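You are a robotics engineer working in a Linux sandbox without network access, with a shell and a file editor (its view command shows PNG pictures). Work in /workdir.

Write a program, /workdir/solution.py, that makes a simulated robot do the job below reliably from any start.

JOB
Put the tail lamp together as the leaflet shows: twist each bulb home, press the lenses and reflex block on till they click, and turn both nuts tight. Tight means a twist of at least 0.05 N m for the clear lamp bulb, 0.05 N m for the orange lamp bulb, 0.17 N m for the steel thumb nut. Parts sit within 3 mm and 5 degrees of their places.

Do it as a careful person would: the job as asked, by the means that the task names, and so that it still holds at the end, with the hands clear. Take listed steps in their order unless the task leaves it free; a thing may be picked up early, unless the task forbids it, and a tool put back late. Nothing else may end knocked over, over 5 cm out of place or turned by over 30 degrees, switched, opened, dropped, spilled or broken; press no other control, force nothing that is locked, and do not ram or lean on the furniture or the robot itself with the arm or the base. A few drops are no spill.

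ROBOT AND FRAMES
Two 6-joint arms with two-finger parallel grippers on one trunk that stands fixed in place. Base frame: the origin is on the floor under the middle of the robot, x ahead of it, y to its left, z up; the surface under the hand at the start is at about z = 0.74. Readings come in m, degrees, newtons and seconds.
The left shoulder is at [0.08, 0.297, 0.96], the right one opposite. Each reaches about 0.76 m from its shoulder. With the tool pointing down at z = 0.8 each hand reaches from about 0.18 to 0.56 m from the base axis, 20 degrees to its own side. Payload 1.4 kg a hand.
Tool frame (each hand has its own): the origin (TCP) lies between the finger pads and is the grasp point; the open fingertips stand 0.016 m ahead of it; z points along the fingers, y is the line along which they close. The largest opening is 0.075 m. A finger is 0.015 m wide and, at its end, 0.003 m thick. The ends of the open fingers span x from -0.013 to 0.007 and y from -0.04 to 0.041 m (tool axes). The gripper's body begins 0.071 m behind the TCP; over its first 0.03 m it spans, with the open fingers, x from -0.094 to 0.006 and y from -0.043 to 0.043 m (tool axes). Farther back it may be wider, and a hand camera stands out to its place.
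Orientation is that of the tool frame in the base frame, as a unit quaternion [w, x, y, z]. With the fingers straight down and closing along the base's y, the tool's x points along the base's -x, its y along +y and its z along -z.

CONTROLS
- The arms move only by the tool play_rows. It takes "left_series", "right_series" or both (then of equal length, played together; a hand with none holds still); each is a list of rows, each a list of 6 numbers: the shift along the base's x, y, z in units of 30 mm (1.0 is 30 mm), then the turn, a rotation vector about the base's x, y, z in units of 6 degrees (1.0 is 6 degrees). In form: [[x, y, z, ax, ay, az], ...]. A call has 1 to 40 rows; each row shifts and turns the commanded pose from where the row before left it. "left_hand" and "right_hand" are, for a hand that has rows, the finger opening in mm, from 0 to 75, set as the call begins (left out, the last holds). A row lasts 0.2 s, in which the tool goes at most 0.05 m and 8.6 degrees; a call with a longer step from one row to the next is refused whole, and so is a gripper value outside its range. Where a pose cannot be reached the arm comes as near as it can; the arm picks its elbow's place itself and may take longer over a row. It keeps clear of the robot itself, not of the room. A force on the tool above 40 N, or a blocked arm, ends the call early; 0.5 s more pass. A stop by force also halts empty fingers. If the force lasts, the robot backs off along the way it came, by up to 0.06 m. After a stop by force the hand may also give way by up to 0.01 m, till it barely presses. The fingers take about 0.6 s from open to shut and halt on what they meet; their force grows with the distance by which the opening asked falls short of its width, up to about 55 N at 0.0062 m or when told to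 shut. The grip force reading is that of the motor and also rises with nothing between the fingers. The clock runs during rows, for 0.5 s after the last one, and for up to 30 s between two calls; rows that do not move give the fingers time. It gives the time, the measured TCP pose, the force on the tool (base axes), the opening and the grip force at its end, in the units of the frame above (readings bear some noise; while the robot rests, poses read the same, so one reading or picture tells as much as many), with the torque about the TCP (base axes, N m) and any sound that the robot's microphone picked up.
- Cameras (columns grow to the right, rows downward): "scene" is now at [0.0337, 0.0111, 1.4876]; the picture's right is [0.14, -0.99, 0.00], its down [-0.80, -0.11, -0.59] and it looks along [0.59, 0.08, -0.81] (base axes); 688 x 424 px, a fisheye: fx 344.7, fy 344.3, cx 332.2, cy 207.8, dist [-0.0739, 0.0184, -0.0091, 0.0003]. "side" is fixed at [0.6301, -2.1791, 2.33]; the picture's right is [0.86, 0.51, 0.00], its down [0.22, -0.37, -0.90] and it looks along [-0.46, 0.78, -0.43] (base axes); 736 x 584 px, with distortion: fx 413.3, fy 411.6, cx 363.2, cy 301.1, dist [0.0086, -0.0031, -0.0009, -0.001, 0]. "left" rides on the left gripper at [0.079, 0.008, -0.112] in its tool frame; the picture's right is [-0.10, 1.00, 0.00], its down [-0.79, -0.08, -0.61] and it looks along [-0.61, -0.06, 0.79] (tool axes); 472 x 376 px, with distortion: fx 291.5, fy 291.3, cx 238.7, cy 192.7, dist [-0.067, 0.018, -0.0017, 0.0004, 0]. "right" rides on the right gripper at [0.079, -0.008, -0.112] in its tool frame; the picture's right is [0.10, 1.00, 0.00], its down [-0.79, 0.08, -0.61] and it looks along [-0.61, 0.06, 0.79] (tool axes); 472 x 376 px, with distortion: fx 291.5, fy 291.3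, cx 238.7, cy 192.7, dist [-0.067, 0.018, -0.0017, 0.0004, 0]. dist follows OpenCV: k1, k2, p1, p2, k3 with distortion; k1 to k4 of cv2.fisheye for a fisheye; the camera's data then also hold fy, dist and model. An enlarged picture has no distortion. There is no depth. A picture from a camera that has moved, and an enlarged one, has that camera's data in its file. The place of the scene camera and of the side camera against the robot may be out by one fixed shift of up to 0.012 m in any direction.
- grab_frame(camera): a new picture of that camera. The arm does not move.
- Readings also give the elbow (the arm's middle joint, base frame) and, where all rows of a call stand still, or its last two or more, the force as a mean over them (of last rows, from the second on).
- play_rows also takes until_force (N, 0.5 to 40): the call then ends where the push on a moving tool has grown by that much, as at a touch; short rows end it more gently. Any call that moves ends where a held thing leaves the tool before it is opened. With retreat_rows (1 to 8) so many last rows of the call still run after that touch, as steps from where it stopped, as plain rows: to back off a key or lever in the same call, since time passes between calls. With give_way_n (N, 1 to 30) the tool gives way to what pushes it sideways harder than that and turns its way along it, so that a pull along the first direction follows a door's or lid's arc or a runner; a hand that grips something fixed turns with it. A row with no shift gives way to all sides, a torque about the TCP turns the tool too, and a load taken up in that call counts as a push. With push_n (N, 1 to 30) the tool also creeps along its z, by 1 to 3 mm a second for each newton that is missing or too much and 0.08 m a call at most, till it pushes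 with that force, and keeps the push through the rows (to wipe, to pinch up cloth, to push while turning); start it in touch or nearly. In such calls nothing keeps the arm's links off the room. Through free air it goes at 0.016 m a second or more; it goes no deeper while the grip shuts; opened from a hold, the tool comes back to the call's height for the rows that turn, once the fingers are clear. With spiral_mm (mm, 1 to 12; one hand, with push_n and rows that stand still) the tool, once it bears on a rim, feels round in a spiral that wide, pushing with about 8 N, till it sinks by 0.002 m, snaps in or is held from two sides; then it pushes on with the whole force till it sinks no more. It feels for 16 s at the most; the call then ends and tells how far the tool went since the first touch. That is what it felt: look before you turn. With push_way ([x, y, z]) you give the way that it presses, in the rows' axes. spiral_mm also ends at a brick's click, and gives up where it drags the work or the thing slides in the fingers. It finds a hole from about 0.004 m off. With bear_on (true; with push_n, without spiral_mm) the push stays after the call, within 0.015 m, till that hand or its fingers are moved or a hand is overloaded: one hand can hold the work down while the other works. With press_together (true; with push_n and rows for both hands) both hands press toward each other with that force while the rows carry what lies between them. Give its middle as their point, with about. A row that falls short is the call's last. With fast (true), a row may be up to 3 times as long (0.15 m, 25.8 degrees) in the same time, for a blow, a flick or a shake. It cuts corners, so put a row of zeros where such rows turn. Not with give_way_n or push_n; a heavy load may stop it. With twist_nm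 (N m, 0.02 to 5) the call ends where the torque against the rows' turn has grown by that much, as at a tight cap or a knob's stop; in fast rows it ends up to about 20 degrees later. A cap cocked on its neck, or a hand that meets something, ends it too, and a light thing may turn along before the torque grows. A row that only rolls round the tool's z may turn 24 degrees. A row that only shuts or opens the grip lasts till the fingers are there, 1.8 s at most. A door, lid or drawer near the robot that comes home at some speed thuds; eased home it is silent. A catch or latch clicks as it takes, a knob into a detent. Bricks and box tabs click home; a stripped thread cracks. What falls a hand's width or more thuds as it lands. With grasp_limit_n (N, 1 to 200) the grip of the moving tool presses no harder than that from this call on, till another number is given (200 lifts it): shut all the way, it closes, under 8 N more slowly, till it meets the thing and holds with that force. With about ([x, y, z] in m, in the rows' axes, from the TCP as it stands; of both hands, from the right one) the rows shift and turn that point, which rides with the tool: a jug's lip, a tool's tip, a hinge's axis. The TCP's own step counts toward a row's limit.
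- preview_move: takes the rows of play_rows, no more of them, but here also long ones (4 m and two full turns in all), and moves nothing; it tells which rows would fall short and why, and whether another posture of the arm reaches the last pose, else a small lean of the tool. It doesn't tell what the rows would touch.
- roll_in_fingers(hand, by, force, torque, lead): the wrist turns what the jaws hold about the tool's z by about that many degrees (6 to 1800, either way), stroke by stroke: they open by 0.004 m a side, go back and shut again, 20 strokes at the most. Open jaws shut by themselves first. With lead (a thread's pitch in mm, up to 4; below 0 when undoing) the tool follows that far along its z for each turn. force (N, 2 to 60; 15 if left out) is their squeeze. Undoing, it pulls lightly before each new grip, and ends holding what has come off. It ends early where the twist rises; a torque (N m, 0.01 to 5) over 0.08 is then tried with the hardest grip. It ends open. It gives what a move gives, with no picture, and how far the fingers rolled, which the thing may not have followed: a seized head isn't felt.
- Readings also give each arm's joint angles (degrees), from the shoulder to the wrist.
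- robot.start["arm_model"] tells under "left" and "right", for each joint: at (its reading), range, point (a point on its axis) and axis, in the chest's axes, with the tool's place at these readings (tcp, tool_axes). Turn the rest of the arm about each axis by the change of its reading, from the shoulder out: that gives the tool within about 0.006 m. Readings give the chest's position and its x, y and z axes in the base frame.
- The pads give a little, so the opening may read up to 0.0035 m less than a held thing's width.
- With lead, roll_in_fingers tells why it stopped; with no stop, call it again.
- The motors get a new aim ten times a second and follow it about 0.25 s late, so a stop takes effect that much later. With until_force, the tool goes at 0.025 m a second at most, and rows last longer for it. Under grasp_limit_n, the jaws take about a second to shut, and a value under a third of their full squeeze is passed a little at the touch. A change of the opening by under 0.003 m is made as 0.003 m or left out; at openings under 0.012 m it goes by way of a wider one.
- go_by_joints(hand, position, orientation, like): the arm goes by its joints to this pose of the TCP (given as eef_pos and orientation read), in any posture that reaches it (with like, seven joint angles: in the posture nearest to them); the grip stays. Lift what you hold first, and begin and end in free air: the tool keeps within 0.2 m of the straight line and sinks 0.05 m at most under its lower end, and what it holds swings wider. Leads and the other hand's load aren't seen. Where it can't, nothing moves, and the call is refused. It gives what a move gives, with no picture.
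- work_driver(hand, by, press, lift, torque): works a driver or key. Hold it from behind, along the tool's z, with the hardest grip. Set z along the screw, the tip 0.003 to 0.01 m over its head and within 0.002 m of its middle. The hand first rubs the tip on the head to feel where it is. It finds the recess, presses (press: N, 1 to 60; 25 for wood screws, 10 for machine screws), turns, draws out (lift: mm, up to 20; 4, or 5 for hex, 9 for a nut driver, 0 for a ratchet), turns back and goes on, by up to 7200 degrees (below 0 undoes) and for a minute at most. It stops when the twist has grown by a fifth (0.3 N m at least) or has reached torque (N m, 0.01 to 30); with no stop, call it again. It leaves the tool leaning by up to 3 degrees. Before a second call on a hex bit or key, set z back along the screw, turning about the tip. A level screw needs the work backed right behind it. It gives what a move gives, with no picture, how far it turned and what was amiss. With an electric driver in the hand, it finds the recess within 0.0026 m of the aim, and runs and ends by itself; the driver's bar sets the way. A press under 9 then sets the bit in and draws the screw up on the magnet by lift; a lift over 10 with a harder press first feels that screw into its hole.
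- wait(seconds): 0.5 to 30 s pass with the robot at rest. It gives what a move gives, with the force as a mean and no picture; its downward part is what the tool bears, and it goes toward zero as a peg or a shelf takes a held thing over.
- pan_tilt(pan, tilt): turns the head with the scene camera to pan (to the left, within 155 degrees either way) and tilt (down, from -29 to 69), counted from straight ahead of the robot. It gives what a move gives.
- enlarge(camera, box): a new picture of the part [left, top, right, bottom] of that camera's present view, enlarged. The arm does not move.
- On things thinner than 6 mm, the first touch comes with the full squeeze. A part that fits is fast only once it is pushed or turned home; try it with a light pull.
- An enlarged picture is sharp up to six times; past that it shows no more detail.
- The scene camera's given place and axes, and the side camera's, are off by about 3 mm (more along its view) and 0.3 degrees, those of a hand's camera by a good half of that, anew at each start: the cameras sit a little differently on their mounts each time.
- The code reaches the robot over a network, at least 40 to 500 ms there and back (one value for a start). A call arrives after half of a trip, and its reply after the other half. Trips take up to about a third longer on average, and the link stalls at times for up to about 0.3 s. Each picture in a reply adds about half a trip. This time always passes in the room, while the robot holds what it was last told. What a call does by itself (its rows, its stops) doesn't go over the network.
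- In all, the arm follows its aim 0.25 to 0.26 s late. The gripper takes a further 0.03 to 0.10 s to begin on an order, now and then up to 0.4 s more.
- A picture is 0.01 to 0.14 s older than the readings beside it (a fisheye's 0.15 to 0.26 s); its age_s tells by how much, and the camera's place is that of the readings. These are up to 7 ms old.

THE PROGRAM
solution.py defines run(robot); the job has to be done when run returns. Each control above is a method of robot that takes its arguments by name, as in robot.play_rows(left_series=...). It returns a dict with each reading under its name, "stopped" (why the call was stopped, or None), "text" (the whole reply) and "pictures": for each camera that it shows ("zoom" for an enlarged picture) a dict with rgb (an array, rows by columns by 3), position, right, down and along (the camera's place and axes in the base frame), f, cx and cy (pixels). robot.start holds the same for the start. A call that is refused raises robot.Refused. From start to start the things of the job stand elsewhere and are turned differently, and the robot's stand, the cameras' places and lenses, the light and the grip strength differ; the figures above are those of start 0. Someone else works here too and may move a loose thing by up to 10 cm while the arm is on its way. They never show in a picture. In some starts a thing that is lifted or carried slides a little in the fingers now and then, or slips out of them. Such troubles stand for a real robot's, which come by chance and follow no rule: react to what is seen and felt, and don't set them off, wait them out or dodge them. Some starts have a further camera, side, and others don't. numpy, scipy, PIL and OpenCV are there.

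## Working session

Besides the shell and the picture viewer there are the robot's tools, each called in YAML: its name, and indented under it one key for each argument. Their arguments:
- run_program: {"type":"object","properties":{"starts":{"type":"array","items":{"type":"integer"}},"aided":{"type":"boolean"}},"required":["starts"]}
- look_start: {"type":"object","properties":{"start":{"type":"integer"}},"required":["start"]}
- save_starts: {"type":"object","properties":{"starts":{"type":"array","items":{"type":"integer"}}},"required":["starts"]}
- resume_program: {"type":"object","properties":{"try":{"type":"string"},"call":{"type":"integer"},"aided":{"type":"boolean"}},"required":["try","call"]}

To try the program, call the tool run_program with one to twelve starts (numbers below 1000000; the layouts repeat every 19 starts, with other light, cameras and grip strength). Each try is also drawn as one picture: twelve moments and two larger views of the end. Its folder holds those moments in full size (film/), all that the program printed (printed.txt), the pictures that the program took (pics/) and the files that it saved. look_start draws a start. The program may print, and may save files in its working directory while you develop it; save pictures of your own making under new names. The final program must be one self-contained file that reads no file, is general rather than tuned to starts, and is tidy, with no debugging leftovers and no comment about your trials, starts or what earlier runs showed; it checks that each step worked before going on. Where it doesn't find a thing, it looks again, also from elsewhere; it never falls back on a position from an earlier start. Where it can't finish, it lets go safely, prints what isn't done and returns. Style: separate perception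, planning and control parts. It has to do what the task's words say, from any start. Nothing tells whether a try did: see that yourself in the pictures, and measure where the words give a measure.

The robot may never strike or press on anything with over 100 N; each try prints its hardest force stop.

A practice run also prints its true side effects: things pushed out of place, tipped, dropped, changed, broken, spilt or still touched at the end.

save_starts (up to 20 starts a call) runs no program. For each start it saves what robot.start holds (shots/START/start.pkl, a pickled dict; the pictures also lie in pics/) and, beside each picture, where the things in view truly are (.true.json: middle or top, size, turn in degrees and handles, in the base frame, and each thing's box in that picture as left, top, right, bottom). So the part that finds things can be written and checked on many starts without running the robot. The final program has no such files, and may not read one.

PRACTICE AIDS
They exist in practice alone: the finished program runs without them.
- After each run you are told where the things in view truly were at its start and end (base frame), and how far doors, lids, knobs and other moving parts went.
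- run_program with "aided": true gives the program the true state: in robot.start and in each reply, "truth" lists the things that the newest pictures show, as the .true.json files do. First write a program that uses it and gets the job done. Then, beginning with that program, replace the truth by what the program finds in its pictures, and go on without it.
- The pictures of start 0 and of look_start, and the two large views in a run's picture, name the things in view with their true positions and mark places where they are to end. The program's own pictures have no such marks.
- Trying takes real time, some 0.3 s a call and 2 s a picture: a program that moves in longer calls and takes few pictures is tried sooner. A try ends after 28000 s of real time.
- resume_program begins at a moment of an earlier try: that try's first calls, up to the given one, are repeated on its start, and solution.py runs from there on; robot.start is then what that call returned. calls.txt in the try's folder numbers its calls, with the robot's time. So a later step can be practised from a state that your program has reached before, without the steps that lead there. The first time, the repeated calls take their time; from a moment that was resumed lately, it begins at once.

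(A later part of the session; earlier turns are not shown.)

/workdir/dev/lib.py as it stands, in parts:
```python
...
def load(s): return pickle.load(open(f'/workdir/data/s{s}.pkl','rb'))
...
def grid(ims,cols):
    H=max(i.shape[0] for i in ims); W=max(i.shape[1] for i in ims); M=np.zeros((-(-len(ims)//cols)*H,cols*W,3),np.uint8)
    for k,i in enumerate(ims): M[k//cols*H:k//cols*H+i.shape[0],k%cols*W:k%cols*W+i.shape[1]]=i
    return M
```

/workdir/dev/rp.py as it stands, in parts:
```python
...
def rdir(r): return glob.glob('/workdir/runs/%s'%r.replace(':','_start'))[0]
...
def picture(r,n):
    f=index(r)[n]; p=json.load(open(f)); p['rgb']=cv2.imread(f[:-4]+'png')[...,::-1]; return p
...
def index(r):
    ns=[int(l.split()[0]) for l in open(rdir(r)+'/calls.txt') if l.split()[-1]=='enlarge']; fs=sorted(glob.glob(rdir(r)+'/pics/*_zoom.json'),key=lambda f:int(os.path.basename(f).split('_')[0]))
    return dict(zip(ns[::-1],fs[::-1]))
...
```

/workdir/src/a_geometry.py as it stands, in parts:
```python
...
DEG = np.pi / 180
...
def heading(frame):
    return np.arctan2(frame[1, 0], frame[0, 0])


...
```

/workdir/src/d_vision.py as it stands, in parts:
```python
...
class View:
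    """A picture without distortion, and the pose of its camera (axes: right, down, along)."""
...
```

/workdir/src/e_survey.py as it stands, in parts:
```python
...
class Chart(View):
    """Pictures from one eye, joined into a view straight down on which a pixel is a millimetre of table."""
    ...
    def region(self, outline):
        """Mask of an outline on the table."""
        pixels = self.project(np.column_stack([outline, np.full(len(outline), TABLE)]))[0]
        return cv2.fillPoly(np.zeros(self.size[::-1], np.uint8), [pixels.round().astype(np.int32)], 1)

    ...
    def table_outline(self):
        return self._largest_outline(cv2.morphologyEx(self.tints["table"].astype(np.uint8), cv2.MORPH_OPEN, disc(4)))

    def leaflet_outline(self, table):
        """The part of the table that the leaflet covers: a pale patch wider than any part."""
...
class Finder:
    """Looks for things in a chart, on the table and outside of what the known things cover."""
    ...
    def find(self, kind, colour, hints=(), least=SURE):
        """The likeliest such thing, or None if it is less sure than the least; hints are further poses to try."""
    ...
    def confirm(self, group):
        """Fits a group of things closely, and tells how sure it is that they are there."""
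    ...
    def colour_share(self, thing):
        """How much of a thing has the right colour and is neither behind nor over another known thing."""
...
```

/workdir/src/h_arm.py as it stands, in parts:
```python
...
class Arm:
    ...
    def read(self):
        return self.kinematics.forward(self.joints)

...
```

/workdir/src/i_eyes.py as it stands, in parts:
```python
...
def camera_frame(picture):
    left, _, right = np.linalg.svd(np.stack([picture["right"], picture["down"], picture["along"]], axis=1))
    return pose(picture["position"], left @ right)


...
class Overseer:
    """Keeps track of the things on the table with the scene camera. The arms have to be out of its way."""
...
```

View /workdir/runs/052_start291/film.png

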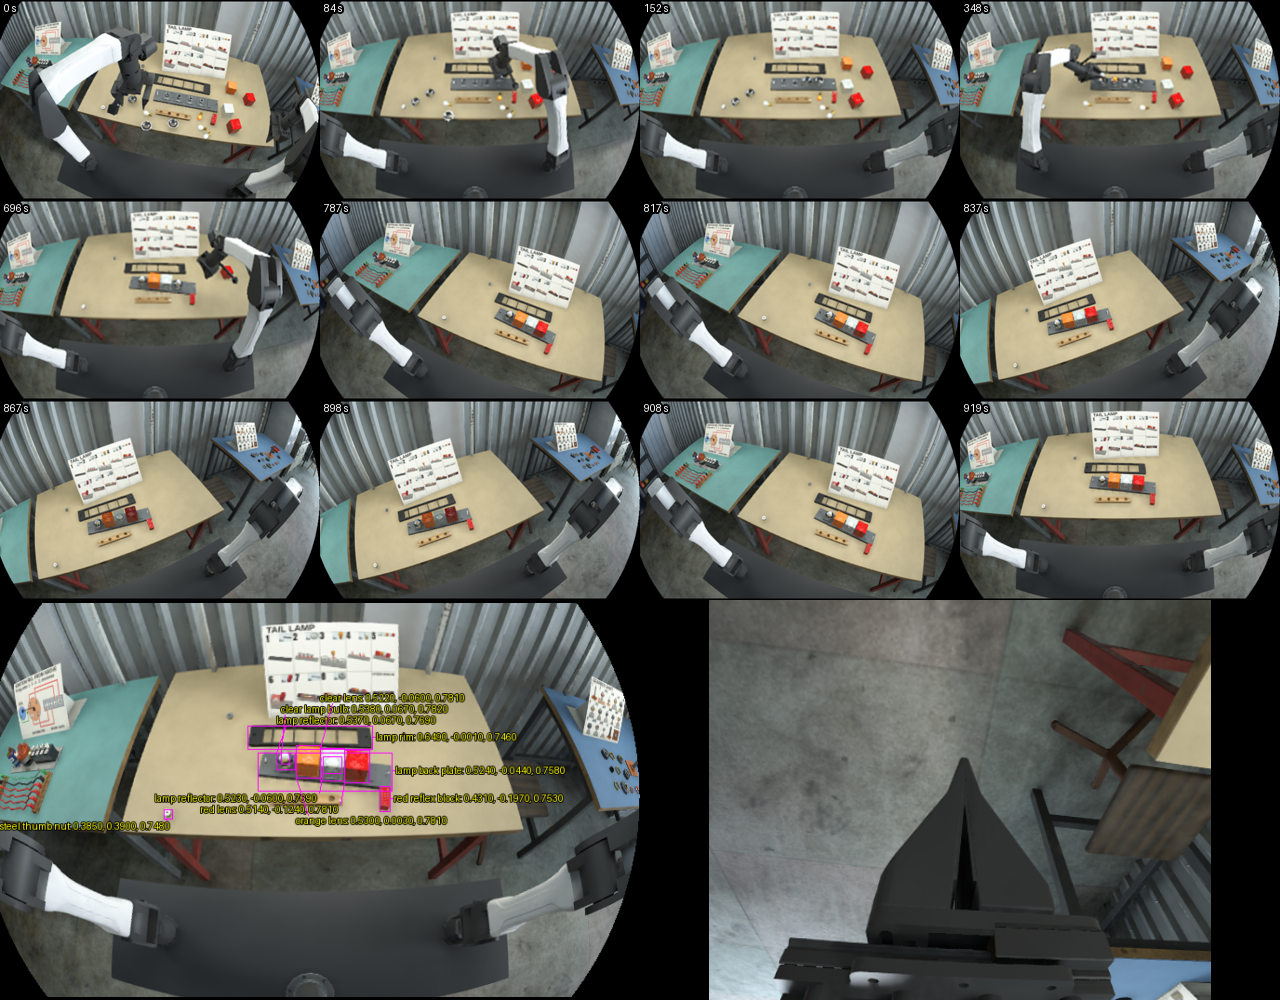

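```bash
cd /workdir && ls runs/052_start300020/pics | head -30 | tr '\n' ' '; ls runs/052_start291/pics | wc -l; cat src/e_survey.py; cat dev/replay.py dev/rp.py
```

```text
000_left.json 000_left.png 000_right.json 000_right.png 000_scene.json 000_scene.png 000_side.json 000_side.png 007_scene.json 007_scene.png 008_zoom.json 008_zoom.png 009_zoom.json 009_zoom.png 010_zoom.json 010_zoom.png 011_zoom.json 011_zoom.png 012_zoom.json 012_zoom.png 013_zoom.json 013_zoom.png 014_zoom.json 014_zoom.png 015_zoom.json 015_zoom.png 019_scene.json 019_scene.png 020_zoom.json 020_zoom.png 1596
# =============================================================================
# Perception: finding things on the table
# =============================================================================

# Kind and colour of all there is to find, the plainest first.
INVENTORY = ([("plate", "grey"), ("rim", "grey"), ("lens", "red"), ("lens", "red"), ("lens", "orange"),
              ("block", "red"), ("lens", "clear")] + [("reflector", "grey")] * 4
             + [("rack", "wood"), ("bulb", "orange")] + [("bulb", "clear")] * 3 + [("nut", "grey")] * 2)

# How each kind can lie, the usual way first: its tilt about its y axis, and the headings to try, in degrees.
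LIES = {"plate": [(0, range(0, 360, 3))], "rim": [(0, range(0, 360, 3))], "rack": [(0, range(0, 180, 4))],
        "lens": [(0, range(0, 90, 6))], "block": [(0, range(0, 180, 8))],
        "reflector": [(0, [0])], "bulb": [(BULB_TILT, range(0, 360, 12))],
        "nut": [(0, [0]), (90, range(0, 360, 20)), (180, [0])]}

SURE = 0.52      # the score from which on a thing counts as seen


def turns_of(tilt, headings):
    return [turn(EZ * angle * DEG) @ turn(EY * tilt * DEG) for angle in headings]


def settled(thing):
    """The pose in which a part comes to rest on the table if it is let go of as it is."""
    rotation, slant = thing.frame[:3, :3], angle_between(thing.frame[:3, 2], EZ)
    fall = min((tilt * DEG - slant for tilt, _ in LIES[thing.kind]), key=abs)
    return resting(thing.shape, turn(unit(np.cross(EZ, rotation[:, 2])) * fall) @ rotation, thing.middle)


def ramp(values, low, high):
    return np.clip((values - low) / (high - low), 0, 1)


def disc(radius):
    return cv2.getStructuringElement(cv2.MORPH_ELLIPSE, (2 * int(radius) + 1,) * 2)


class Chart(View):
    """Pictures from one eye, joined into a view straight down on which a pixel is a millimetre of table."""

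    DIRECTIONS = 8

    def __init__(self, views, low, high):
        eye, axes = views[0].eye, np.array([-EY, -EX, -EZ]).T
        size = tuple(np.round(np.subtract(high, low) / MM).astype(int)[::-1])
        focal, centre = (eye[2] - TABLE) / MM, ((high - eye[:2]) / MM)[::-1]
        total = np.zeros((*size[::-1], 4), np.float32)
        for view in views:
            to_chart, to_view = (np.array([[f, 0, c[0]], [0, f, c[1]], [0, 0, 1]])
                                 for f, c in ((focal, centre), (view.focal, view.centre)))
            weight = np.outer(*(ramp(np.minimum(np.arange(n), np.arange(n)[::-1]), 0, 40) for n in view.size[::-1]))
            weight = weight * (view.focal / focal) ** 4
            total += cv2.warpPerspective(np.dstack([view.rgb * weight[..., None], weight]).astype(np.float32),
                                         to_chart @ axes.T @ view.frame[:3, :3] @ np.linalg.inv(to_view), size)
        super().__init__({"rgb": total[..., :3] / (total[..., 3:] + 1e-12), "f": focal, "cx": centre[0],
                          "cy": centre[1]}, pose(eye, axes))
        self.tints = self._tints()

    def _tints(self):
        """How well each pixel has each colour, judged against the table's own."""
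        logs = np.log(cv2.GaussianBlur(self.rgb, (0, 0), 1.2) + 6)
        red, blue, light = logs[..., 0] - logs[..., 1], logs[..., 2] - logs[..., 1], logs[..., 1]
        tan = ((red - blue > 0.12) & (red > -0.06) & (red < 0.25) & (light > np.log(80)))[::5, ::5]
        red, blue, light = (layer - (np.median(layer[::5, ::5][tan]) if tan.any() else 0)
                            for layer in (red, blue, light))
        grey = ramp(blue - red, 0.05, 0.14) * (red < 0.03) * (light > -2.6)
        return {"table": (np.abs(red) < 0.05) & (np.abs(blue) < 0.07) & (light > -0.9), "grey": grey,
                "clear": grey * ramp(light, -0.8, -0.5), "pale": grey * (light > -0.25),
                "red": ramp(red, 0.2, 0.4) * (blue > -0.22 * red),
                "orange": ramp(red, 0.2, 0.33) * (blue < -0.22 * red),
                "brass": ramp(-blue, 0.15, 0.4) * ramp(red + 0.3 * blue, 0.1, 0.0) * ramp(red, 0.4, 0.3),
                "wood": ramp(red - blue, 0.08, 0.18) * ramp(red - blue, 0.9, 0.6) * (blue < -0.03)}

    def on_table(self, pixels, height=0.0):
        """The places at some height over the table that these pixels show."""
        scale = (self.eye[2] - TABLE - height) / self.focal
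        return self.eye[:2] + (self.centre - pixels)[..., ::-1] * scale

    def silhouette(self, things):
        mask = np.zeros(self.size[::-1], np.uint8)
        for thing in things:
            for solid in thing.shape.solids:
                pixels = self.project(carry(thing.frame, solid.corners))[0]
                cv2.fillConvexPoly(mask, cv2.convexHull(pixels.clip(-9999, 9999).round().astype(np.int32)), 1)
        return mask

    def region(self, outline):
        """Mask of an outline on the table."""
        pixels = self.project(np.column_stack([outline, np.full(len(outline), TABLE)]))[0]
        return cv2.fillPoly(np.zeros(self.size[::-1], np.uint8), [pixels.round().astype(np.int32)], 1)

    def _largest_outline(self, mask):
        outlines = cv2.findContours(mask, cv2.RETR_EXTERNAL, cv2.CHAIN_APPROX_SIMPLE)[0]
        return self.on_table(cv2.convexHull(max(outlines, key=cv2.contourArea))[:, 0]) if outlines else None

    def table_outline(self):
        return self._largest_outline(cv2.morphologyEx(self.tints["table"].astype(np.uint8), cv2.MORPH_OPEN, disc(4)))

    def leaflet_outline(self, table):
        """The part of the table that the leaflet covers: a pale patch wider than any part."""
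        pale = self.region(table) & (self.tints["pale"] > 0.5)
        pale = cv2.morphologyEx(cv2.morphologyEx(pale, cv2.MORPH_CLOSE, disc(3)), cv2.MORPH_OPEN, disc(4))
        covered = self.region(table) & ~cv2.morphologyEx(self.tints["table"].astype(np.uint8), cv2.MORPH_OPEN, disc(3))
        core = cv2.distanceTransform(covered, cv2.DIST_L2, 3) > 55
        near = cv2.distanceTransform((~(core & (pale > 0))).astype(np.uint8), cv2.DIST_L2, 3) < 85
        return self._largest_outline(pale & near)

    def edges(self):
        """For each direction of the normal, how sure an edge is at or next to each pixel."""
        mixed = self.smooth @ OPPONENTS.T
        level = cv2.blur(mixed[..., 0], (15, 15)) + 30
        across, down = (cv2.Sobel(mixed, cv2.CV_32F, *order, scale=1 / 8) for order in ((1, 0), (0, 1)))
        xx, xy, yy = (np.einsum("ijk,ijk->ij", a, b) for a, b in ((across, across), (across, down), (down, down)))
        strength = np.hypot(xx - yy, 2 * xy) + 1e-9
        sure = strength / (strength + (1.5 * PLAIN_EDGE * level) ** 2)
        angles = np.arange(self.DIRECTIONS, dtype=np.float32) * 2 * np.pi / self.DIRECTIONS
        layers = (sure * ramp(((xx - yy) * np.cos(a) + 2 * xy * np.sin(a)) / strength, 0.4, 0.85) for a in angles)
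        return [cv2.GaussianBlur(cv2.dilate(layer, disc(1)), (0, 0), 1.0) for layer in layers]


class Finder:
    """Looks for things in a chart, on the table and outside of what the known things cover."""

    BORDER = 300

    def __init__(self, chart, table, leaflet, known):
        self.chart, self.known = chart, list(known)
        self.area = chart.region(table) > (0 if leaflet is None else cv2.dilate(chart.region(leaflet), disc(3)))

    def edges(self):
        return [np.pad(layer, self.BORDER) for layer in self.chart.edges]

    def find(self, kind, colour, hints=(), least=SURE):
        """The likeliest such thing, or None if it is less sure than the least; hints are further poses to try."""
        thing = Thing(kind, SHAPES[kind], np.eye(4), colour=colour)
        free = self.area & (cv2.dilate(self.chart.silhouette(self.known), disc(2)) == 0)
        tints = {name: np.pad(self.chart.tints[name] * free, self.BORDER) for name in {colour, "brass"}}
        for lie in LIES[kind]:
            guesses = [self._match(thing.at(frame), tints, reach)
                       for frame, reach in self._proposals(thing, turns_of(*lie), self.chart.tints[colour] * free)]
            frames = [frame for _, frame in sorted(guesses, key=lambda guess: -guess[0])[:5]]
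            scores = {other: self.confirm([other]) for other in map(thing.at, [*frames, *hints])}
            if max(scores.values(), default=0) > least:
                return max(scores, key=scores.get)
        return None

    def _proposals(self, thing, turns, tint):
        """Poses near the blobs of the right colour and size, and how many pixels to search around each."""
        small = cv2.resize(tint.astype(np.float32), None, fx=0.25, fy=0.25, interpolation=cv2.INTER_AREA)
        length, width = np.ptp(thing.shape.corners, axis=0)[:2] / MM / 4
        height = carry(resting(thing.shape, turns[0]), thing.shape.middle)[2] - TABLE
        if length > 3 * width:
            peaks = [(*self._peaks(small, self._stencil(thing.shape, rotation), 1)[0], rotation) for rotation in turns]
            peaks = sorted(peaks, key=lambda peak: -peak[0])[:10]
        else:
            stencil = np.pad(disc(np.sqrt(length * width) / 2), 4)
            peaks = [(*peak, rotation) for peak in self._peaks(small, stencil, 5) for rotation in turns]
        return [(resting(thing.shape, rotation, self.chart.on_table(pixel * 4 + 1.5, height)), int(14 + height / MM))
                for score, pixel, rotation in peaks if score > 0.12]

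    @staticmethod
    def _stencil(shape, rotation):
        half = int(shape.radius / MM / 4) + 4
        stencil = np.zeros((2 * half + 1,) * 2, np.uint8)
        for solid in shape.solids:
            pixels = half - ((solid.corners - shape.middle) @ rotation.T)[:, 1::-1] / MM / 4
            cv2.fillConvexPoly(stencil, cv2.convexHull(pixels.round().astype(np.int32)), 1)
        return stencil

    @staticmethod
    def _peaks(tint, stencil, count):
        """Where a colour best fills a stencil and leaves its surroundings free."""
        around = cv2.dilate(stencil, disc(4)) - cv2.dilate(stencil, disc(1))
        scores = cv2.filter2D(tint, -1, stencil / stencil.sum() - 0.8 * around / around.sum(),
                              borderType=cv2.BORDER_CONSTANT)
        peaks = []
        for _ in range(count):
            _, score, _, pixel = cv2.minMaxLoc(scores)
            peaks.append((score, np.array(pixel)))
            cv2.circle(scores, pixel, len(stencil) // 2 - 1, -1, -1)
        return peaks

    @staticmethod
    def _colour_spots(thing):
        """Points within a thing, by the colour that they should have."""
        spots = {}
        brass_shows = thing.kind == "bulb" and (thing.colour == "clear" or thing.frame[2, 2] < 0.5)
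        for index, solid in enumerate(thing.shape.solids):
            corners = solid.corners[::len(solid.corners) // 12 + 1]
            points = np.vstack([solid.middle + share * (corners - solid.middle) for share in (0.4, 0.8)])
            name = "brass" if brass_shows and index == 0 else thing.colour
            spots[name] = np.vstack([*spots.get(name, []), carry(thing.frame, points)])
        return spots

    def _gather(self, layers, pixels, weights, reach):
        """The weighted mean of these layers at these pixels, for each common shift within reach."""
        total = np.zeros((2 * reach + 1,) * 2, np.float32)
        corners = (np.round(pixels).astype(int) + self.BORDER - reach).clip(0, self.chart.size + self.BORDER)
        for layer, (u, v), weight in zip(layers, corners.tolist(), weights):
            total += layer[v:v + 2 * reach + 1, u:u + 2 * reach + 1] * weight
        return total / max(sum(weights), 1)

    def _match(self, thing, tints, reach):
        """The best score of a thing shifted within reach, and its pose there."""
        outline = Outline(self.chart, [thing], spacing=max(thing.shape.radius / MM / 12, 4))
        ways = np.round(np.arctan2(*outline.normals.T[::-1]) / np.pi * Chart.DIRECTIONS).astype(int)
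        score = self._gather([self.edges[way % Chart.DIRECTIONS] for way in ways],
                             self.chart.project(outline.points)[0], outline.weights.tolist(), reach)
        spots = self._colour_spots(thing)
        for name, points in spots.items():
            score += 0.4 / len(spots) * self._gather(itertools.repeat(tints[name]), self.chart.project(points)[0],
                                                     [1] * len(points), reach)
        _, best, _, step = cv2.minMaxLoc(score)
        place = self.chart.on_table(self.chart.project(thing.middle)[0] + step - reach, thing.middle[2] - TABLE)
        return best, shifted(thing.frame, np.r_[place - thing.middle[:2], 0])

    def confirm(self, group):
        """Fits a group of things closely, and tells how sure it is that they are there."""
        first = group[0]
        ray = np.r_[unit(first.middle - self.chart.eye), 0, 0, 0]
        nearer = Leeway(group, first.middle, np.outer(ray, ray) * (10 * MM) ** 2)
        doubt = max(first.doubt, 2 * MM)
        slide = sliding(group, doubt, 2 * doubt / first.shape.radius)
        screens = [thing for thing in [CHEST, *self.known] if thing not in group]
        fit = align(self.chart, group, screens, [slide, nearer])
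        if fit.support() > SURE:
            slide.apply()
        plainly_there = len(group) > 1 or (first in self.known and fit.support() > 0.85)
        return fit.support() * (1 if plainly_there else min(self.colour_share(first) / 0.45, 1))

    def colour_share(self, thing):
        """How much of a thing has the right colour and is neither behind nor over another known thing."""
        others = [other for other in self.known if other is not thing and (other.kind, thing.kind) != ("rack", "bulb")]
        shares = []
        for name, points in self._colour_spots(thing).items():
            u, v = np.clip(np.round(self.chart.project(points)[0]).astype(int), 0, self.chart.size - 1).T
            free, below = self.area[v, u], points * [1, 1, 0] + EZ * (TABLE + 2 * MM)
            for other in others:
                free &= ~(other.hides(self.chart.eye, points, 0) | other.hides(thing.middle + EZ, below, 0))
            in_view = max(np.mean(~CHEST.hides(self.chart.eye, points, 0)), 0.4)
            shares.append(np.mean(self.chart.tints[name][v, u] * free) / in_view)
        return min(shares)
exec(open('/workdir/dev/rp.py').read())
if __name__=='__main__':
    ims=[]; r=sys.argv[1]; ns=[a for a in sys.argv[2:] if a.isdigit() or ':' in a]
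    for n in ns:
        if ':' in n: r=n; continue
        n=int(n); f,e,a,k=eye_at(r,n)
        try: getattr(e,kind_of(r,n))(*a,**k)
        except Mishap as m: print(n,m)
        sc=1.1 if len(ns)>2 else 1.5
        im=cv2.resize(np.ascontiguousarray(e.view().rgb[...,::-1]),None,fx=sc,fy=sc) if 'raw' in sys.argv else show(f,e,sc); cv2.putText(im,str(n),(5,20),0,.6,(0,255,255),1); ims.append(im)
    cv2.imwrite('/workdir/view/a.png',grid(ims,min(3,len(ims))))
exec(open('/workdir/dev/lib.py').read())
import types
_shapes={('S',k):v for k,v in SHAPES.items()}; _shapes.update({('F',k):v for k,v in FINGERS.items()}); _shapes.update({('O',0):OPEN_FINGERS,('P',0):PALM})
class _U(pickle.Unpickler):
    def persistent_load(s,k): return None if k[0]=='R' else _shapes[k]
    def find_class(s,m,n): return globals()[n] if m=='sol' else super().find_class(m,n)
def rdir(r): return glob.glob('/workdir/runs/%s'%r.replace(':','_start'))[0]
def state(r,n,tag='eye'): return _U(open('%s/st/%04d_%s.pkl'%(rdir(r),n,tag),'rb')).load()
def picture(r,n):
    f=index(r)[n]; p=json.load(open(f)); p['rgb']=cv2.imread(f[:-4]+'png')[...,::-1]; return p
@functools.cache
def index(r):
    ns=[int(l.split()[0]) for l in open(rdir(r)+'/calls.txt') if l.split()[-1]=='enlarge']; fs=sorted(glob.glob(rdir(r)+'/pics/*_zoom.json'),key=lambda f:int(os.path.basename(f).split('_')[0]))
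    return dict(zip(ns[::-1],fs[::-1]))
def eye_at(r,n):
    """fitter, eye, args of the picture taken in call n"""
    f,e,a,k=state(r,n-1); p=picture(r,n); e.camera.view=lambda frame,*a,**k: View(p,frame); return f,e,a,k
def show(f,e,k=1.5):
    A=e.arm; v=e.view(); held=[A.held.at(A.tool@A.grip)] if A.held else []
    im=overlay(v,[t for t in f.bench.things if t is not A.held],A.screens()+held,k)
    return overlay(v,held,A.screens(),k,(0,0,255),im) if held else im
def kind_of(r,n):
    return next(l.split()[2] for l in open(rdir(r)+'/log.txt') if l[:4].strip()==str(n) and l.split()[2] in('locate','inspect'))
def scene_at(r,n):
    """fitter whose overseer replays the pictures after call n"""
    f=state(r,n,'scene'); ks=iter(sorted(k for k in index(r) if k>n)); f.overseer.camera.view=lambda frame,*a,**k: View(picture(r,next(ks)),frame); return f
```

```bash
cd /workdir && cat dev/lib.py | head -30; python - <<'P'
exec(open('/workdir/dev/rp.py').read())
r='052:291'
T={int(l.split()[0]):(float(l.split()[1]),l.split()[3]) for l in open(rdir(r)+'/calls.txt')}
idx=index(r)
for n,(t,k) in T.items():
    if 722<t<785:
        print(n,t,k[:4],np.round(json.load(open(idx[n]))['position'],3) if n in idx else '',end=' | ')
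P
```

```text
import os; os.environ['OMP_NUM_THREADS']='1'; os.environ['OPENBLAS_NUM_THREADS']='1'
import glob,pickle,time,sys,json
for f in sorted(glob.glob('/workdir/src/*.py')): exec(compile(open(f).read(),f,'exec'))
np.set_printoptions(precision=1,suppress=True,linewidth=200)
cv2.setNumThreads(1)
def cam_frame(p):
    U,_,V=np.linalg.svd(np.stack([p['right'],p['down'],p['along']],1)); return pose(p['position'],U@V)
def read_pose(r,s):
    w,x,y,z=r[s+'_orientation']; return pose(r[s+'_eef_pos'],Rotation.from_quat([x,y,z,w]).as_matrix())
SETS=[*range(19,37),56]
def load(s): return pickle.load(open(f'/workdir/data/s{s}.pkl','rb'))
def overlay(view,things,screens=(),k=1,colour=(0,255,0),im=None):
    if im is None: im=cv2.resize(np.ascontiguousarray(view.rgb[...,::-1]).astype(np.uint8),None,fx=k,fy=k,interpolation=cv2.INTER_CUBIC if k>1 else cv2.INTER_AREA)
    o=Outline(view,things,screens)
    for p in (view.project(o.points)[0]+.5)*k-.5: cv2.circle(im,(int(round(p[0])),int(round(p[1]))),0 if k<2 else 1,colour,-1)
    return im
def grid(ims,cols):
    H=max(i.shape[0] for i in ims); W=max(i.shape[1] for i in ims); M=np.zeros((-(-len(ims)//cols)*H,cols*W,3),np.uint8)
    for k,i in enumerate(ims): M[k//cols*H:k//cols*H+i.shape[0],k%cols*W:k%cols*W+i.shape[1]]=i
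    return M
544 722.1 play  | 545 722.1 enla [ 0.5 -0.5  0.9] | 546 726.8 play  | 547 726.8 enla [ 0.5 -0.3  0.9] | 548 727.0 enla [ 0.5 -0.3  0.9] | 549 727.9 play  | 550 728.0 enla [ 0.5 -0.3  0.9] | 551 729.8 play  | 552 730.0 enla [ 0.5 -0.3  0.9] | 553 731.0 play  | 554 731.0 enla [ 0.5 -0.3  0.9] | 555 732.1 play  | 556 732.1 enla [ 0.5 -0.3  0.9] | 557 733.3 play  | 558 733.4 enla [ 0.5 -0.3  0.9] | 559 734.8 play  | 560 734.9 enla [ 0.5 -0.3  0.9] | 561 735.0 enla [ 0.5 -0.3  0.9] | 562 736.4 play  | 563 736.5 enla [ 0.5 -0.3  0.9] | 564 737.5 play  | 565 737.6 enla [ 0.5 -0.3  0.8] | 566 738.6 play  | 567 738.7 enla [ 0.5 -0.3  0.8] | 568 739.7 play  | 569 739.8 enla [ 0.5 -0.3  0.9] | 570 741.2 play  | 571 741.3 enla [ 0.5 -0.3  0.8] | 572 741.4 enla [ 0.5 -0.3  0.8] | 573 744.0 play  | 574 744.8 play  | 575 744.8 enla [ 0.5 -0.3  0.8] | 576 744.9 enla [ 0.5 -0.3  0.8] | 577 745.7 play  | 578 746.9 play  | 579 748.5 play  | 580 748.5 enla [ 0.5 -0.3  0.9] | 581 752.2 play  | 582 752.3 enla [ 0.4 -0.2  0.9] | 583 753.7 play  | 584 753.8 enla [ 0.4 -0.2  0.9] | 585 754.8 play  | 586 754.9 enla [ 0.4 -0.2  0.9] | 587 756.1 play  | 588 758.1 play  | 589 759.7 play  | 590 761.0 play  | 591 768.6 play  | 592 768.7 enla [0.  0.  1.5] | 593 768.8 enla [0.  0.  1.5] | 594 768.9 enla [0.  0.  1.5] | 595 768.9 enla [0.  0.  1.5] | 596 769.0 enla [0.  0.  1.5] | 597 769.1 enla [0.  0.  1.5] | 598 769.2 enla [0.  0.  1.5] | 599 769.3 enla [0.  0.  1.5] | 600 770.9 pan_  | 601 772.0 wait  | 602 772.0 grab  | 603 772.1 enla [0.  0.  1.5] | 604 772.2 enla [0.  0.  1.5] | 605 772.3 enla [0.  0.  1.5] | 606 772.4 enla [0.  0.  1.5] | 607 772.4 enla [0.  0.  1.5] | 608 772.5 enla [0.  0.  1.5] | 609 772.6 enla [0.  0.  1.5] | 610 772.7 enla [0.  0.  1.5] | 611 773.5 enla [0.  0.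  1.5] | 612 773.5 enla [0.  0.  1.5] | 613 773.6 enla [0.  0.  1.5] | 614 773.7 enla [0.  0.  1.5] | 615 773.8 enla [0.  0.  1.5] | 616 773.9 enla [0.  0.  1.5] | 617 774.0 enla [0.  0.  1.5] | 618 774.0 enla [0.  0.  1.5] | 619 776.0 pan_  | 620 777.1 wait  | 621 777.1 grab  | 622 777.2 enla [ 0.  -0.   1.5] | 623 777.3 enla [ 0.  -0.   1.5] | 624 777.4 enla [ 0.  -0.   1.5] | 625 777.5 enla [ 0.  -0.   1.5] | 626 777.5 enla [ 0.  -0.   1.5] | 627 777.6 enla [ 0.  -0.   1.5] | 628 777.7 enla [ 0.  -0.   1.5] | 629 777.8 enla [ 0.  -0.   1.5] | 630 778.6 enla [ 0.  -0.   1.5] | 631 778.7 enla [ 0.  -0.   1.5] | 632 778.8 enla [ 0.  -0.   1.5] | 633 778.8 enla [ 0.  -0.   1.5] | 634 778.9 enla [ 0.  -0.   1.5] | 635 779.0 enla [ 0.  -0.   1.5] | 636 779.1 enla [ 0.  -0.   1.5] | 637 779.2 enla [ 0.  -0.   1.5] | 638 780.8 pan_  | 639 781.9 wait  | 640 781.9 grab  | 641 782.0 enla [0.  0.  1.5] | 642 782.1 enla [0.  0.  1.5] | 643 782.2 enla [0.  0.  1.5] | 644 782.2 enla [0.  0.  1.5] | 645 782.3 enla [0.  0.  1.5] | 646 782.4 enla [0.  0.  1.5] | 647 782.5 enla [0.  0.  1.5] | 648 782.6 enla [0.  0.  1.5] | 649 783.3 enla [0.  0.  1.5] | 650 783.4 enla [0.  0.  1.5] | 651 783.5 enla [0.  0.  1.5] | 652 783.6 enla [0.  0.  1.5] | 653 783.7 enla [0.  0.  1.5] | 654 783.7 enla [0.  0.  1.5] | 655 783.8 enla [0.  0.  1.5] | 656 783.9 enla [0.  0.  1.5] | 
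```

```bash
cd /workdir && cat > dev/ch.py <<'P'
exec(open('/workdir/dev/rp.py').read())
def first_chart(d):
    fs=sorted(glob.glob(d+'/pics/*.json'),key=lambda f:int(os.path.basename(f).split('_')[0]))
    i=next(i for i,f in enumerate(fs) if f.endswith('_scene.json') and not f.endswith('000_scene.json'))
    frame=camera_frame(json.load(open(fs[i]))); vs=[]
    for f in fs[i+1:i+9]:
        p=json.load(open(f)); p['rgb']=cv2.imread(f[:-4]+'png')[...,::-1]; vs.append(View(p,frame))
    return Chart(vs,*Overseer.RANGE)
P
python - <<'P'
exec(open('/workdir/dev/ch.py').read())
c=first_chart('runs/052_start300020')
t=c.table_outline(); l=c.leaflet_outline(t)
im=np.ascontiguousarray(c.rgb[...,::-1]).clip(0,255).astype(np.uint8)
for o,col in((t,(0,255,0)),(l,(0,0,255))):
    if o is not None: cv2.drawContours(im,cv2.findContours(c.region(o),0,2)[0],-1,col,2)
g=np.dstack([c.tints['grey'],c.tints['table']*0.5,c.tints['pale']])*255
cv2.imwrite('view/a.png',cv2.resize(np.vstack([im,g.astype(np.uint8)]),None,fx=.55,fy=.55,interpolation=cv2.INTER_AREA))
F=Finder(c,t,l,[])
p=F.find('plate','grey',least=0); print(p and (p.position,heading(p.frame)/DEG,F.confirm([p]),F.colour_share(p)))
P
```

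```text
(array([0.9, 0.2, 0.7]), np.float64(-59.99999999999999), np.float64(0.18494576091832715), np.float64(0.26988333463668823))
```

View /workdir/view/a.png

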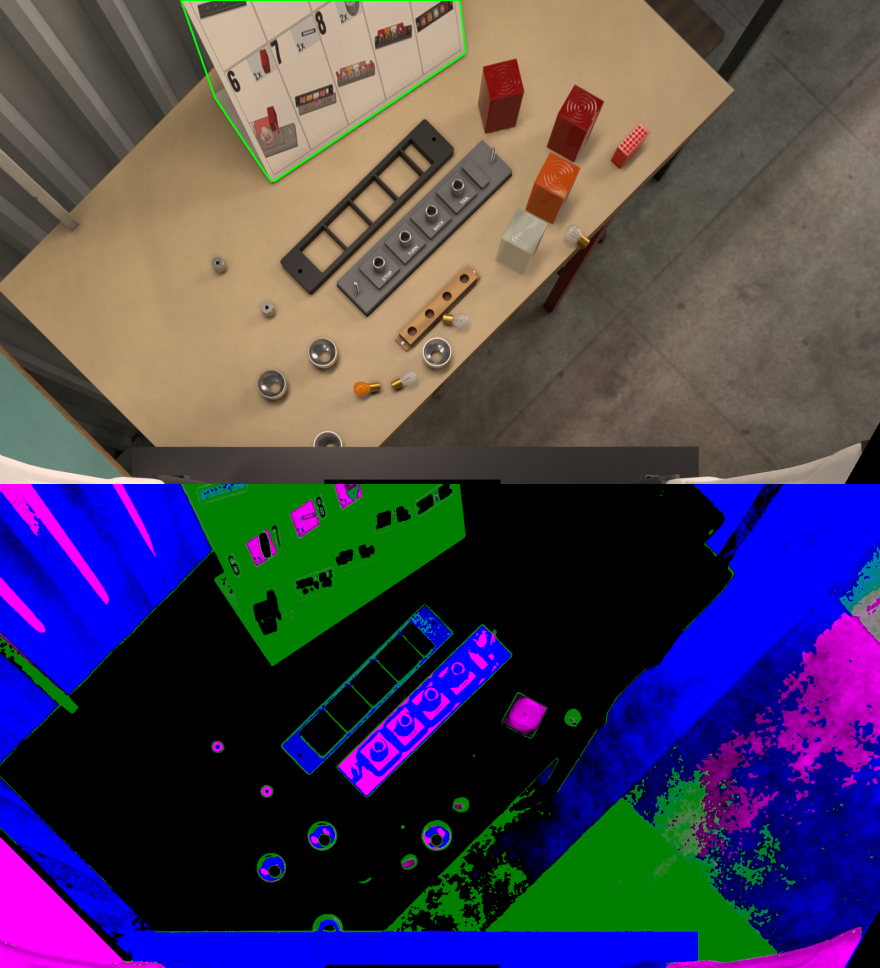

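```bash
cd /workdir && python - <<'P'
exec(open('/workdir/dev/rp.py').read())
r='052:291'
idx=index(r); ims=[]
for n in (560,561,571,572,575,576,580,582,586):
    p=picture(r,n); print(n,[round(x,3) for x in p['position']])
    im=cv2.resize(np.ascontiguousarray(p['rgb'][...,::-1]),(440,350)); cv2.putText(im,str(n),(5,20),0,.6,(0,255,255),1); ims.append(im)
cv2.imwrite('view/a.png',grid(ims,3))
T={int(l.split()[0]):(float(l.split()[1]),l.split()[3]) for l in open(rdir(r)+'/calls.txt')}
for n,(t,k) in T.items():
    if 660<t<723:
        print(n,t,[round(x,2) for x in json.load(open(idx[n]))['position']] if n in idx else '',end='|')
P
```

```text
560 [0.508, -0.257, 0.867]
561 [0.508, -0.257, 0.867]
571 [0.509, -0.254, 0.847]
572 [0.509, -0.254, 0.847]
575 [0.508, -0.256, 0.844]
576 [0.508, -0.256, 0.844]
580 [0.51, -0.257, 0.883]
582 [0.419, -0.165, 0.94]
586 [0.419, -0.167, 0.921]
489 660.3 |490 660.4 [0.43, 0.08, 0.89]|491 661.9 |492 663.8 |493 665.4 |494 666.7 |495 674.7 |496 674.8 [0.03, 0.0, 1.48]|497 674.9 [0.03, 0.0, 1.48]|498 682.8 |499 682.8 [0.31, -0.37, 0.92]|500 684.5 |501 684.5 [0.31, -0.36, 0.9]|502 685.6 |503 685.6 [0.31, -0.37, 0.9]|504 687.5 |505 687.5 [0.31, -0.37, 0.87]|506 688.6 |507 688.6 [0.31, -0.36, 0.87]|508 690.1 |509 691.2 |510 691.3 [0.31, -0.36, 0.89]|511 695.8 |512 697.0 |513 697.7 |514 704.3 |515 704.4 [0.03, 0.0, 1.48]|516 704.5 [0.03, 0.0, 1.48]|517 704.7 [0.03, 0.0, 1.48]|518 704.8 [0.03, 0.0, 1.48]|519 704.9 [0.03, 0.0, 1.48]|520 705.0 [0.03, 0.0, 1.48]|521 705.1 [0.03, 0.0, 1.48]|522 705.1 [0.03, 0.0, 1.48]|523 705.2 [0.03, 0.0, 1.48]|524 705.3 [0.03, 0.0, 1.48]|525 705.7 [0.03, 0.0, 1.48]|526 705.8 [0.03, 0.0, 1.48]|527 705.9 [0.03, 0.0, 1.48]|528 706.0 [0.03, 0.0, 1.48]|529 706.0 [0.03, 0.0, 1.48]|530 706.1 [0.03, 0.0, 1.48]|531 706.2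 [0.03, 0.0, 1.48]|532 706.3 [0.03, 0.0, 1.48]|533 713.5 |534 713.6 [0.48, -0.48, 0.88]|535 715.4 |536 715.5 [0.49, -0.48, 0.85]|537 717.3 |538 717.3 [0.49, -0.48, 0.83]|539 718.3 |540 718.4 [0.48, -0.48, 0.82]|541 719.5 |542 719.5 [0.49, -0.48, 0.83]|543 720.9 |544 722.1 |545 722.1 [0.49, -0.48, 0.85]|
```

View /workdir/view/a.png

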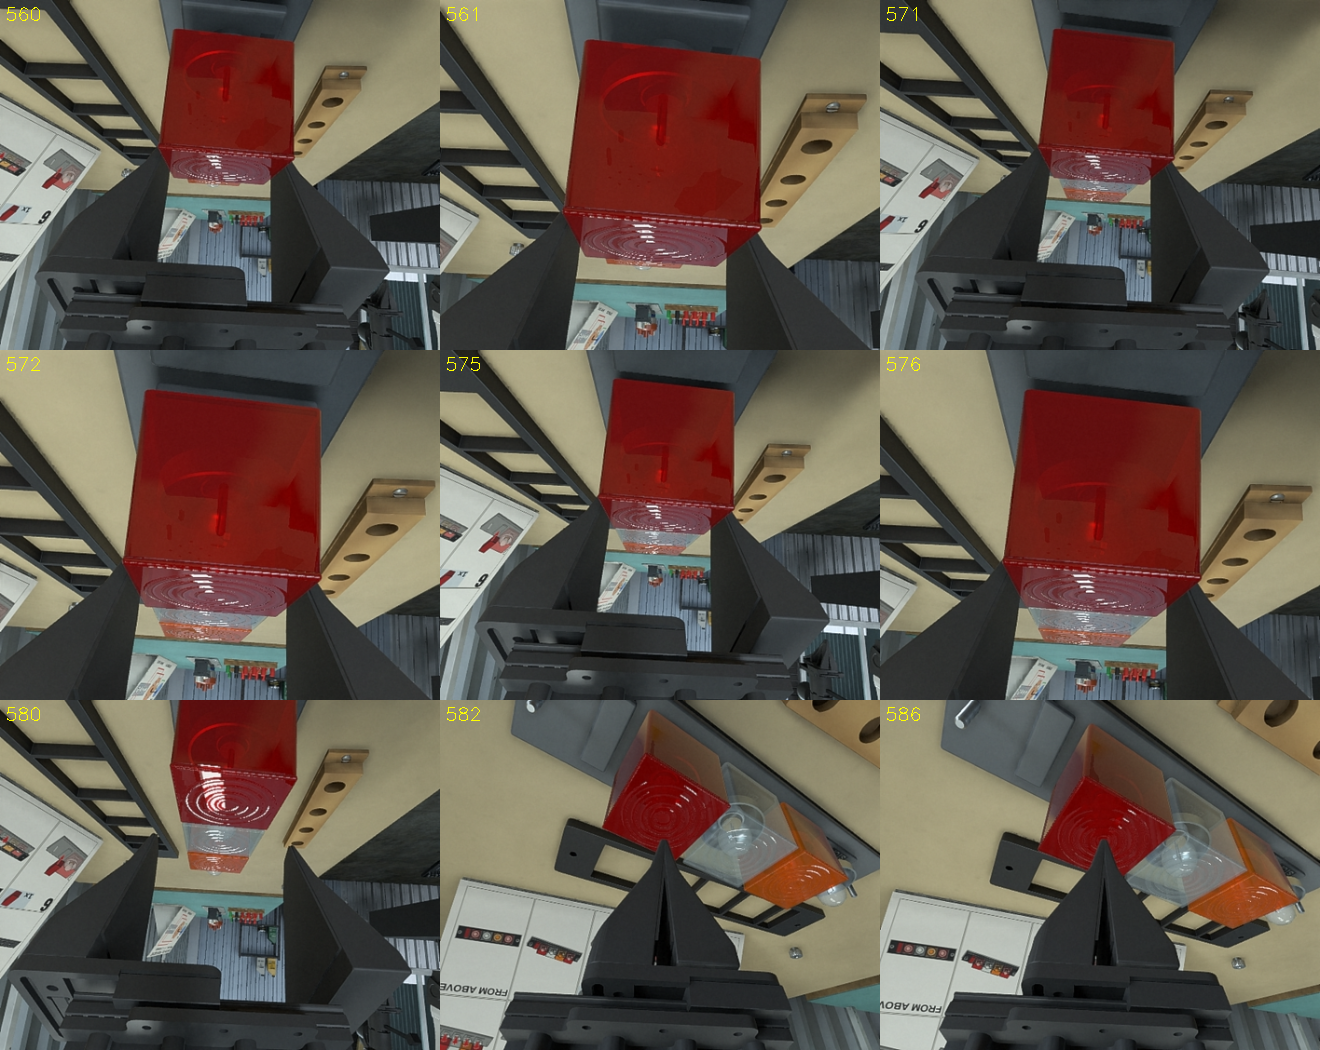

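```bash
cd /workdir && python - <<'P'
exec(open('/workdir/dev/rp.py').read())
r='052:291'
ims=[]
for n in (507,510):
    p=picture(r,n); print(n,[round(x,3) for x in p['position']],[round(x,2) for x in p['along']])
    im=cv2.resize(np.ascontiguousarray(p['rgb'][...,::-1]),(500,400)); cv2.putText(im,str(n),(5,20),0,.6,(0,255,255),1); ims.append(im)
ims.append(cv2.resize(cv2.imread(glob.glob(rdir(r)+'/film/*696s.png')[0])[:,150:],(500,400)))
p=picture(r,516); ims.append(cv2.resize(np.ascontiguousarray(p['rgb'][...,::-1]),(400,400)))
cv2.imwrite('view/a.png',grid(ims,2))
P
sed -n '/^def plan_path/,/^def plan_leave/p' src/g_plan.py | head -70; grep -h -B1 -A0 "slipped\|left the tool" runs/0[34]*/log.txt runs/050*/log.txt | grep '!!' | cut -c1-170
```

```text
507 [0.308, -0.365, 0.872] [0.76, 0.3, -0.57]
510 [0.305, -0.365, 0.894] [0.77, 0.3, -0.57]
def plan_path(bench, arm, goal, opening):
    """Poses that lead the hand up, over everything and down to a goal, no higher and no more bowed than need be."""
    terrain, start = Terrain(bench, [arm.held]), arm.tool
    skin, clearance = laden_skin(arm, opening), 6 * MM + (DROOP * arm.held.shape.radius if arm.held else 0)
    for bow, height in itertools.product((0, 0.05, 0.1), min(start[2, 3], goal[2, 3]) + np.arange(0, 0.2, 0.012)):
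        first, last = (arm.nearest_joints(shifted(end, EZ * max(height - end[2, 3], 0))) for end in (start, goal))
        rows = int(np.linalg.norm((last - first) / (np.array([4, 4, 6, 8, 8, 8]) * DEG))) + 1
        tools = np.array([arm.forward(joints) for joints in np.linspace(first, last, 4 * rows + 1)])
        tools[:, 0, 3] -= bow * np.sqrt(1 - np.linspace(-1, 1, len(tools)) ** 2)
        points = skin @ tools[:, :3, :3].transpose(0, 2, 1) + tools[:, None, :3, 3]
        free = (terrain.headroom(points, -1).min() > clearance and points[..., 2].min() > TABLE + 20 * MM
                and not depth_in_chest(points - CHEST_MARGIN).any())
        if free and (not bow or arm.solve(tools)[1].min() > 0):
            return [*straight(start, tools[0], 15 * MM), *tools[::4], *straight(tools[-1], goal, 12 * MM)]
    return None


@dataclass
class Stroke:
    """A clockwise turn of the hand about an upright axis, from one bearing to a lower one."""
    cost: float
    arm: "Arm"
    opening: float
    lean: float
    start: float
    end: float


def twisting_tool(thing, bearing, lean):
    if thing.kind == "bulb":
        return leaning(thing.position + EZ * GLASS_MIDDLE * MM, bearing, lean, PAD)
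    return fingertips_at(thing.position + EZ * 3 * MM, bearing, lean)


def plan_stroke(bench, arms, seat, opening, wanted):
    """The best stroke for twisting the part in a seat home; it need not be longer than wanted."""
    terrain, step = Terrain(bench, [seat.thing]), 4 * DEG
    thing = seat.thing.at(bench.place_of(seat, seat.levels.home))
    bearings, strokes = np.arange(-np.pi, np.pi, step), []
    for arm, lean in itertools.product(arms, np.arange(0, 46, 5) * DEG):
        tools = np.array([twisting_tool(thing, bearing, lean) for bearing in bearings])
        reach = reach_cost(arm, tools)
        tools[:, 2, 3] += 3 * MM
        costs = reach + terrain.crowding(tools, opening, arm.mirror)
        for index in np.flatnonzero(np.isfinite(costs)):        # a detour would drag the lamp along
            costs[index] += arm.detour(shifted(tools[index], -EX * 10 * MM), opening) / MM
        for count in range(6, int(wanted / step) + 2):
            worst = ndimage.maximum_filter1d(costs, count, mode="constant", cval=np.inf, origin=-(count // 2))
            first = worst.argmin()
            cost = worst[first] + 3 * wanted / ((count - 1) * step) + abs(lean - 14 * DEG)
            strokes.append(Stroke(cost, arm, opening, lean, bearings[first] + (count - 1) * step, bearings[first]))
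    return min((stroke for stroke in strokes if np.isfinite(stroke.cost)), key=lambda s: s.cost, default=None)


def plan_press(bench, arms, thing, point):
    """The arm and pose for pressing down on a point of a part with shut fingers."""
    terrain, options = Terrain(bench, [thing]), []
    tools = np.array([leaning(point, bearing * DEG, lean * DEG, FINGERTIP)
                      for bearing in range(-120, 121, 10) for lean in range(5, 46, 5)])
    for arm in arms:
        lever = np.linalg.norm((tools[:, :3, :3] @ [0.044, 0, 0.25])[:, :2], axis=1)
        costs = reach_cost(arm, tools) + terrain.crowding(tools, 0.0, arm.mirror) + 20 * lever
        options.append((costs.min(), arm, tools[costs.argmin()]))
    cost, arm, tool = min(options, key=lambda option: option[0])
    return (arm, tool) if np.isfinite(cost) else None
 735  1311   !! stopped in row 1 (left hand): the held thing left the tool; the comman  []
  77   168    !! stopped in row 8 (right hand): the held thing left the tool; the comma  []
 678  1236    !! stopped in row 8 (right hand): the held thing left the tool; the comma  []
 888  1644    !! stopped in row 3 (left hand): the held thing left the tool; the comman  []
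 985  1582   !! stopped in row 1 (left hand): the held thing left the tool; the comman  []
 797  1202    !! stopped in row 8 (right hand): the held thing left the tool; the comma  []
 549   938    !! stopped in row 3 (right hand): the held thing left the tool; the comma  []
 759  1426    !! stopped in row 6 (right hand): the held thing left the tool; the comma  []
 810  1526    !! stopped in row 11 (left hand): the held thing left the tool; the comma  []
  74   144    !! stopped in row 6 (right hand): the held thing left the tool; the comma  []
 854  1278    !! stopped in row 4 (left hand): the held thing left the tool; the comman  []
 908  1348    !! stopped in row 6 (left hand): the held thing left the tool; the comman  []
```

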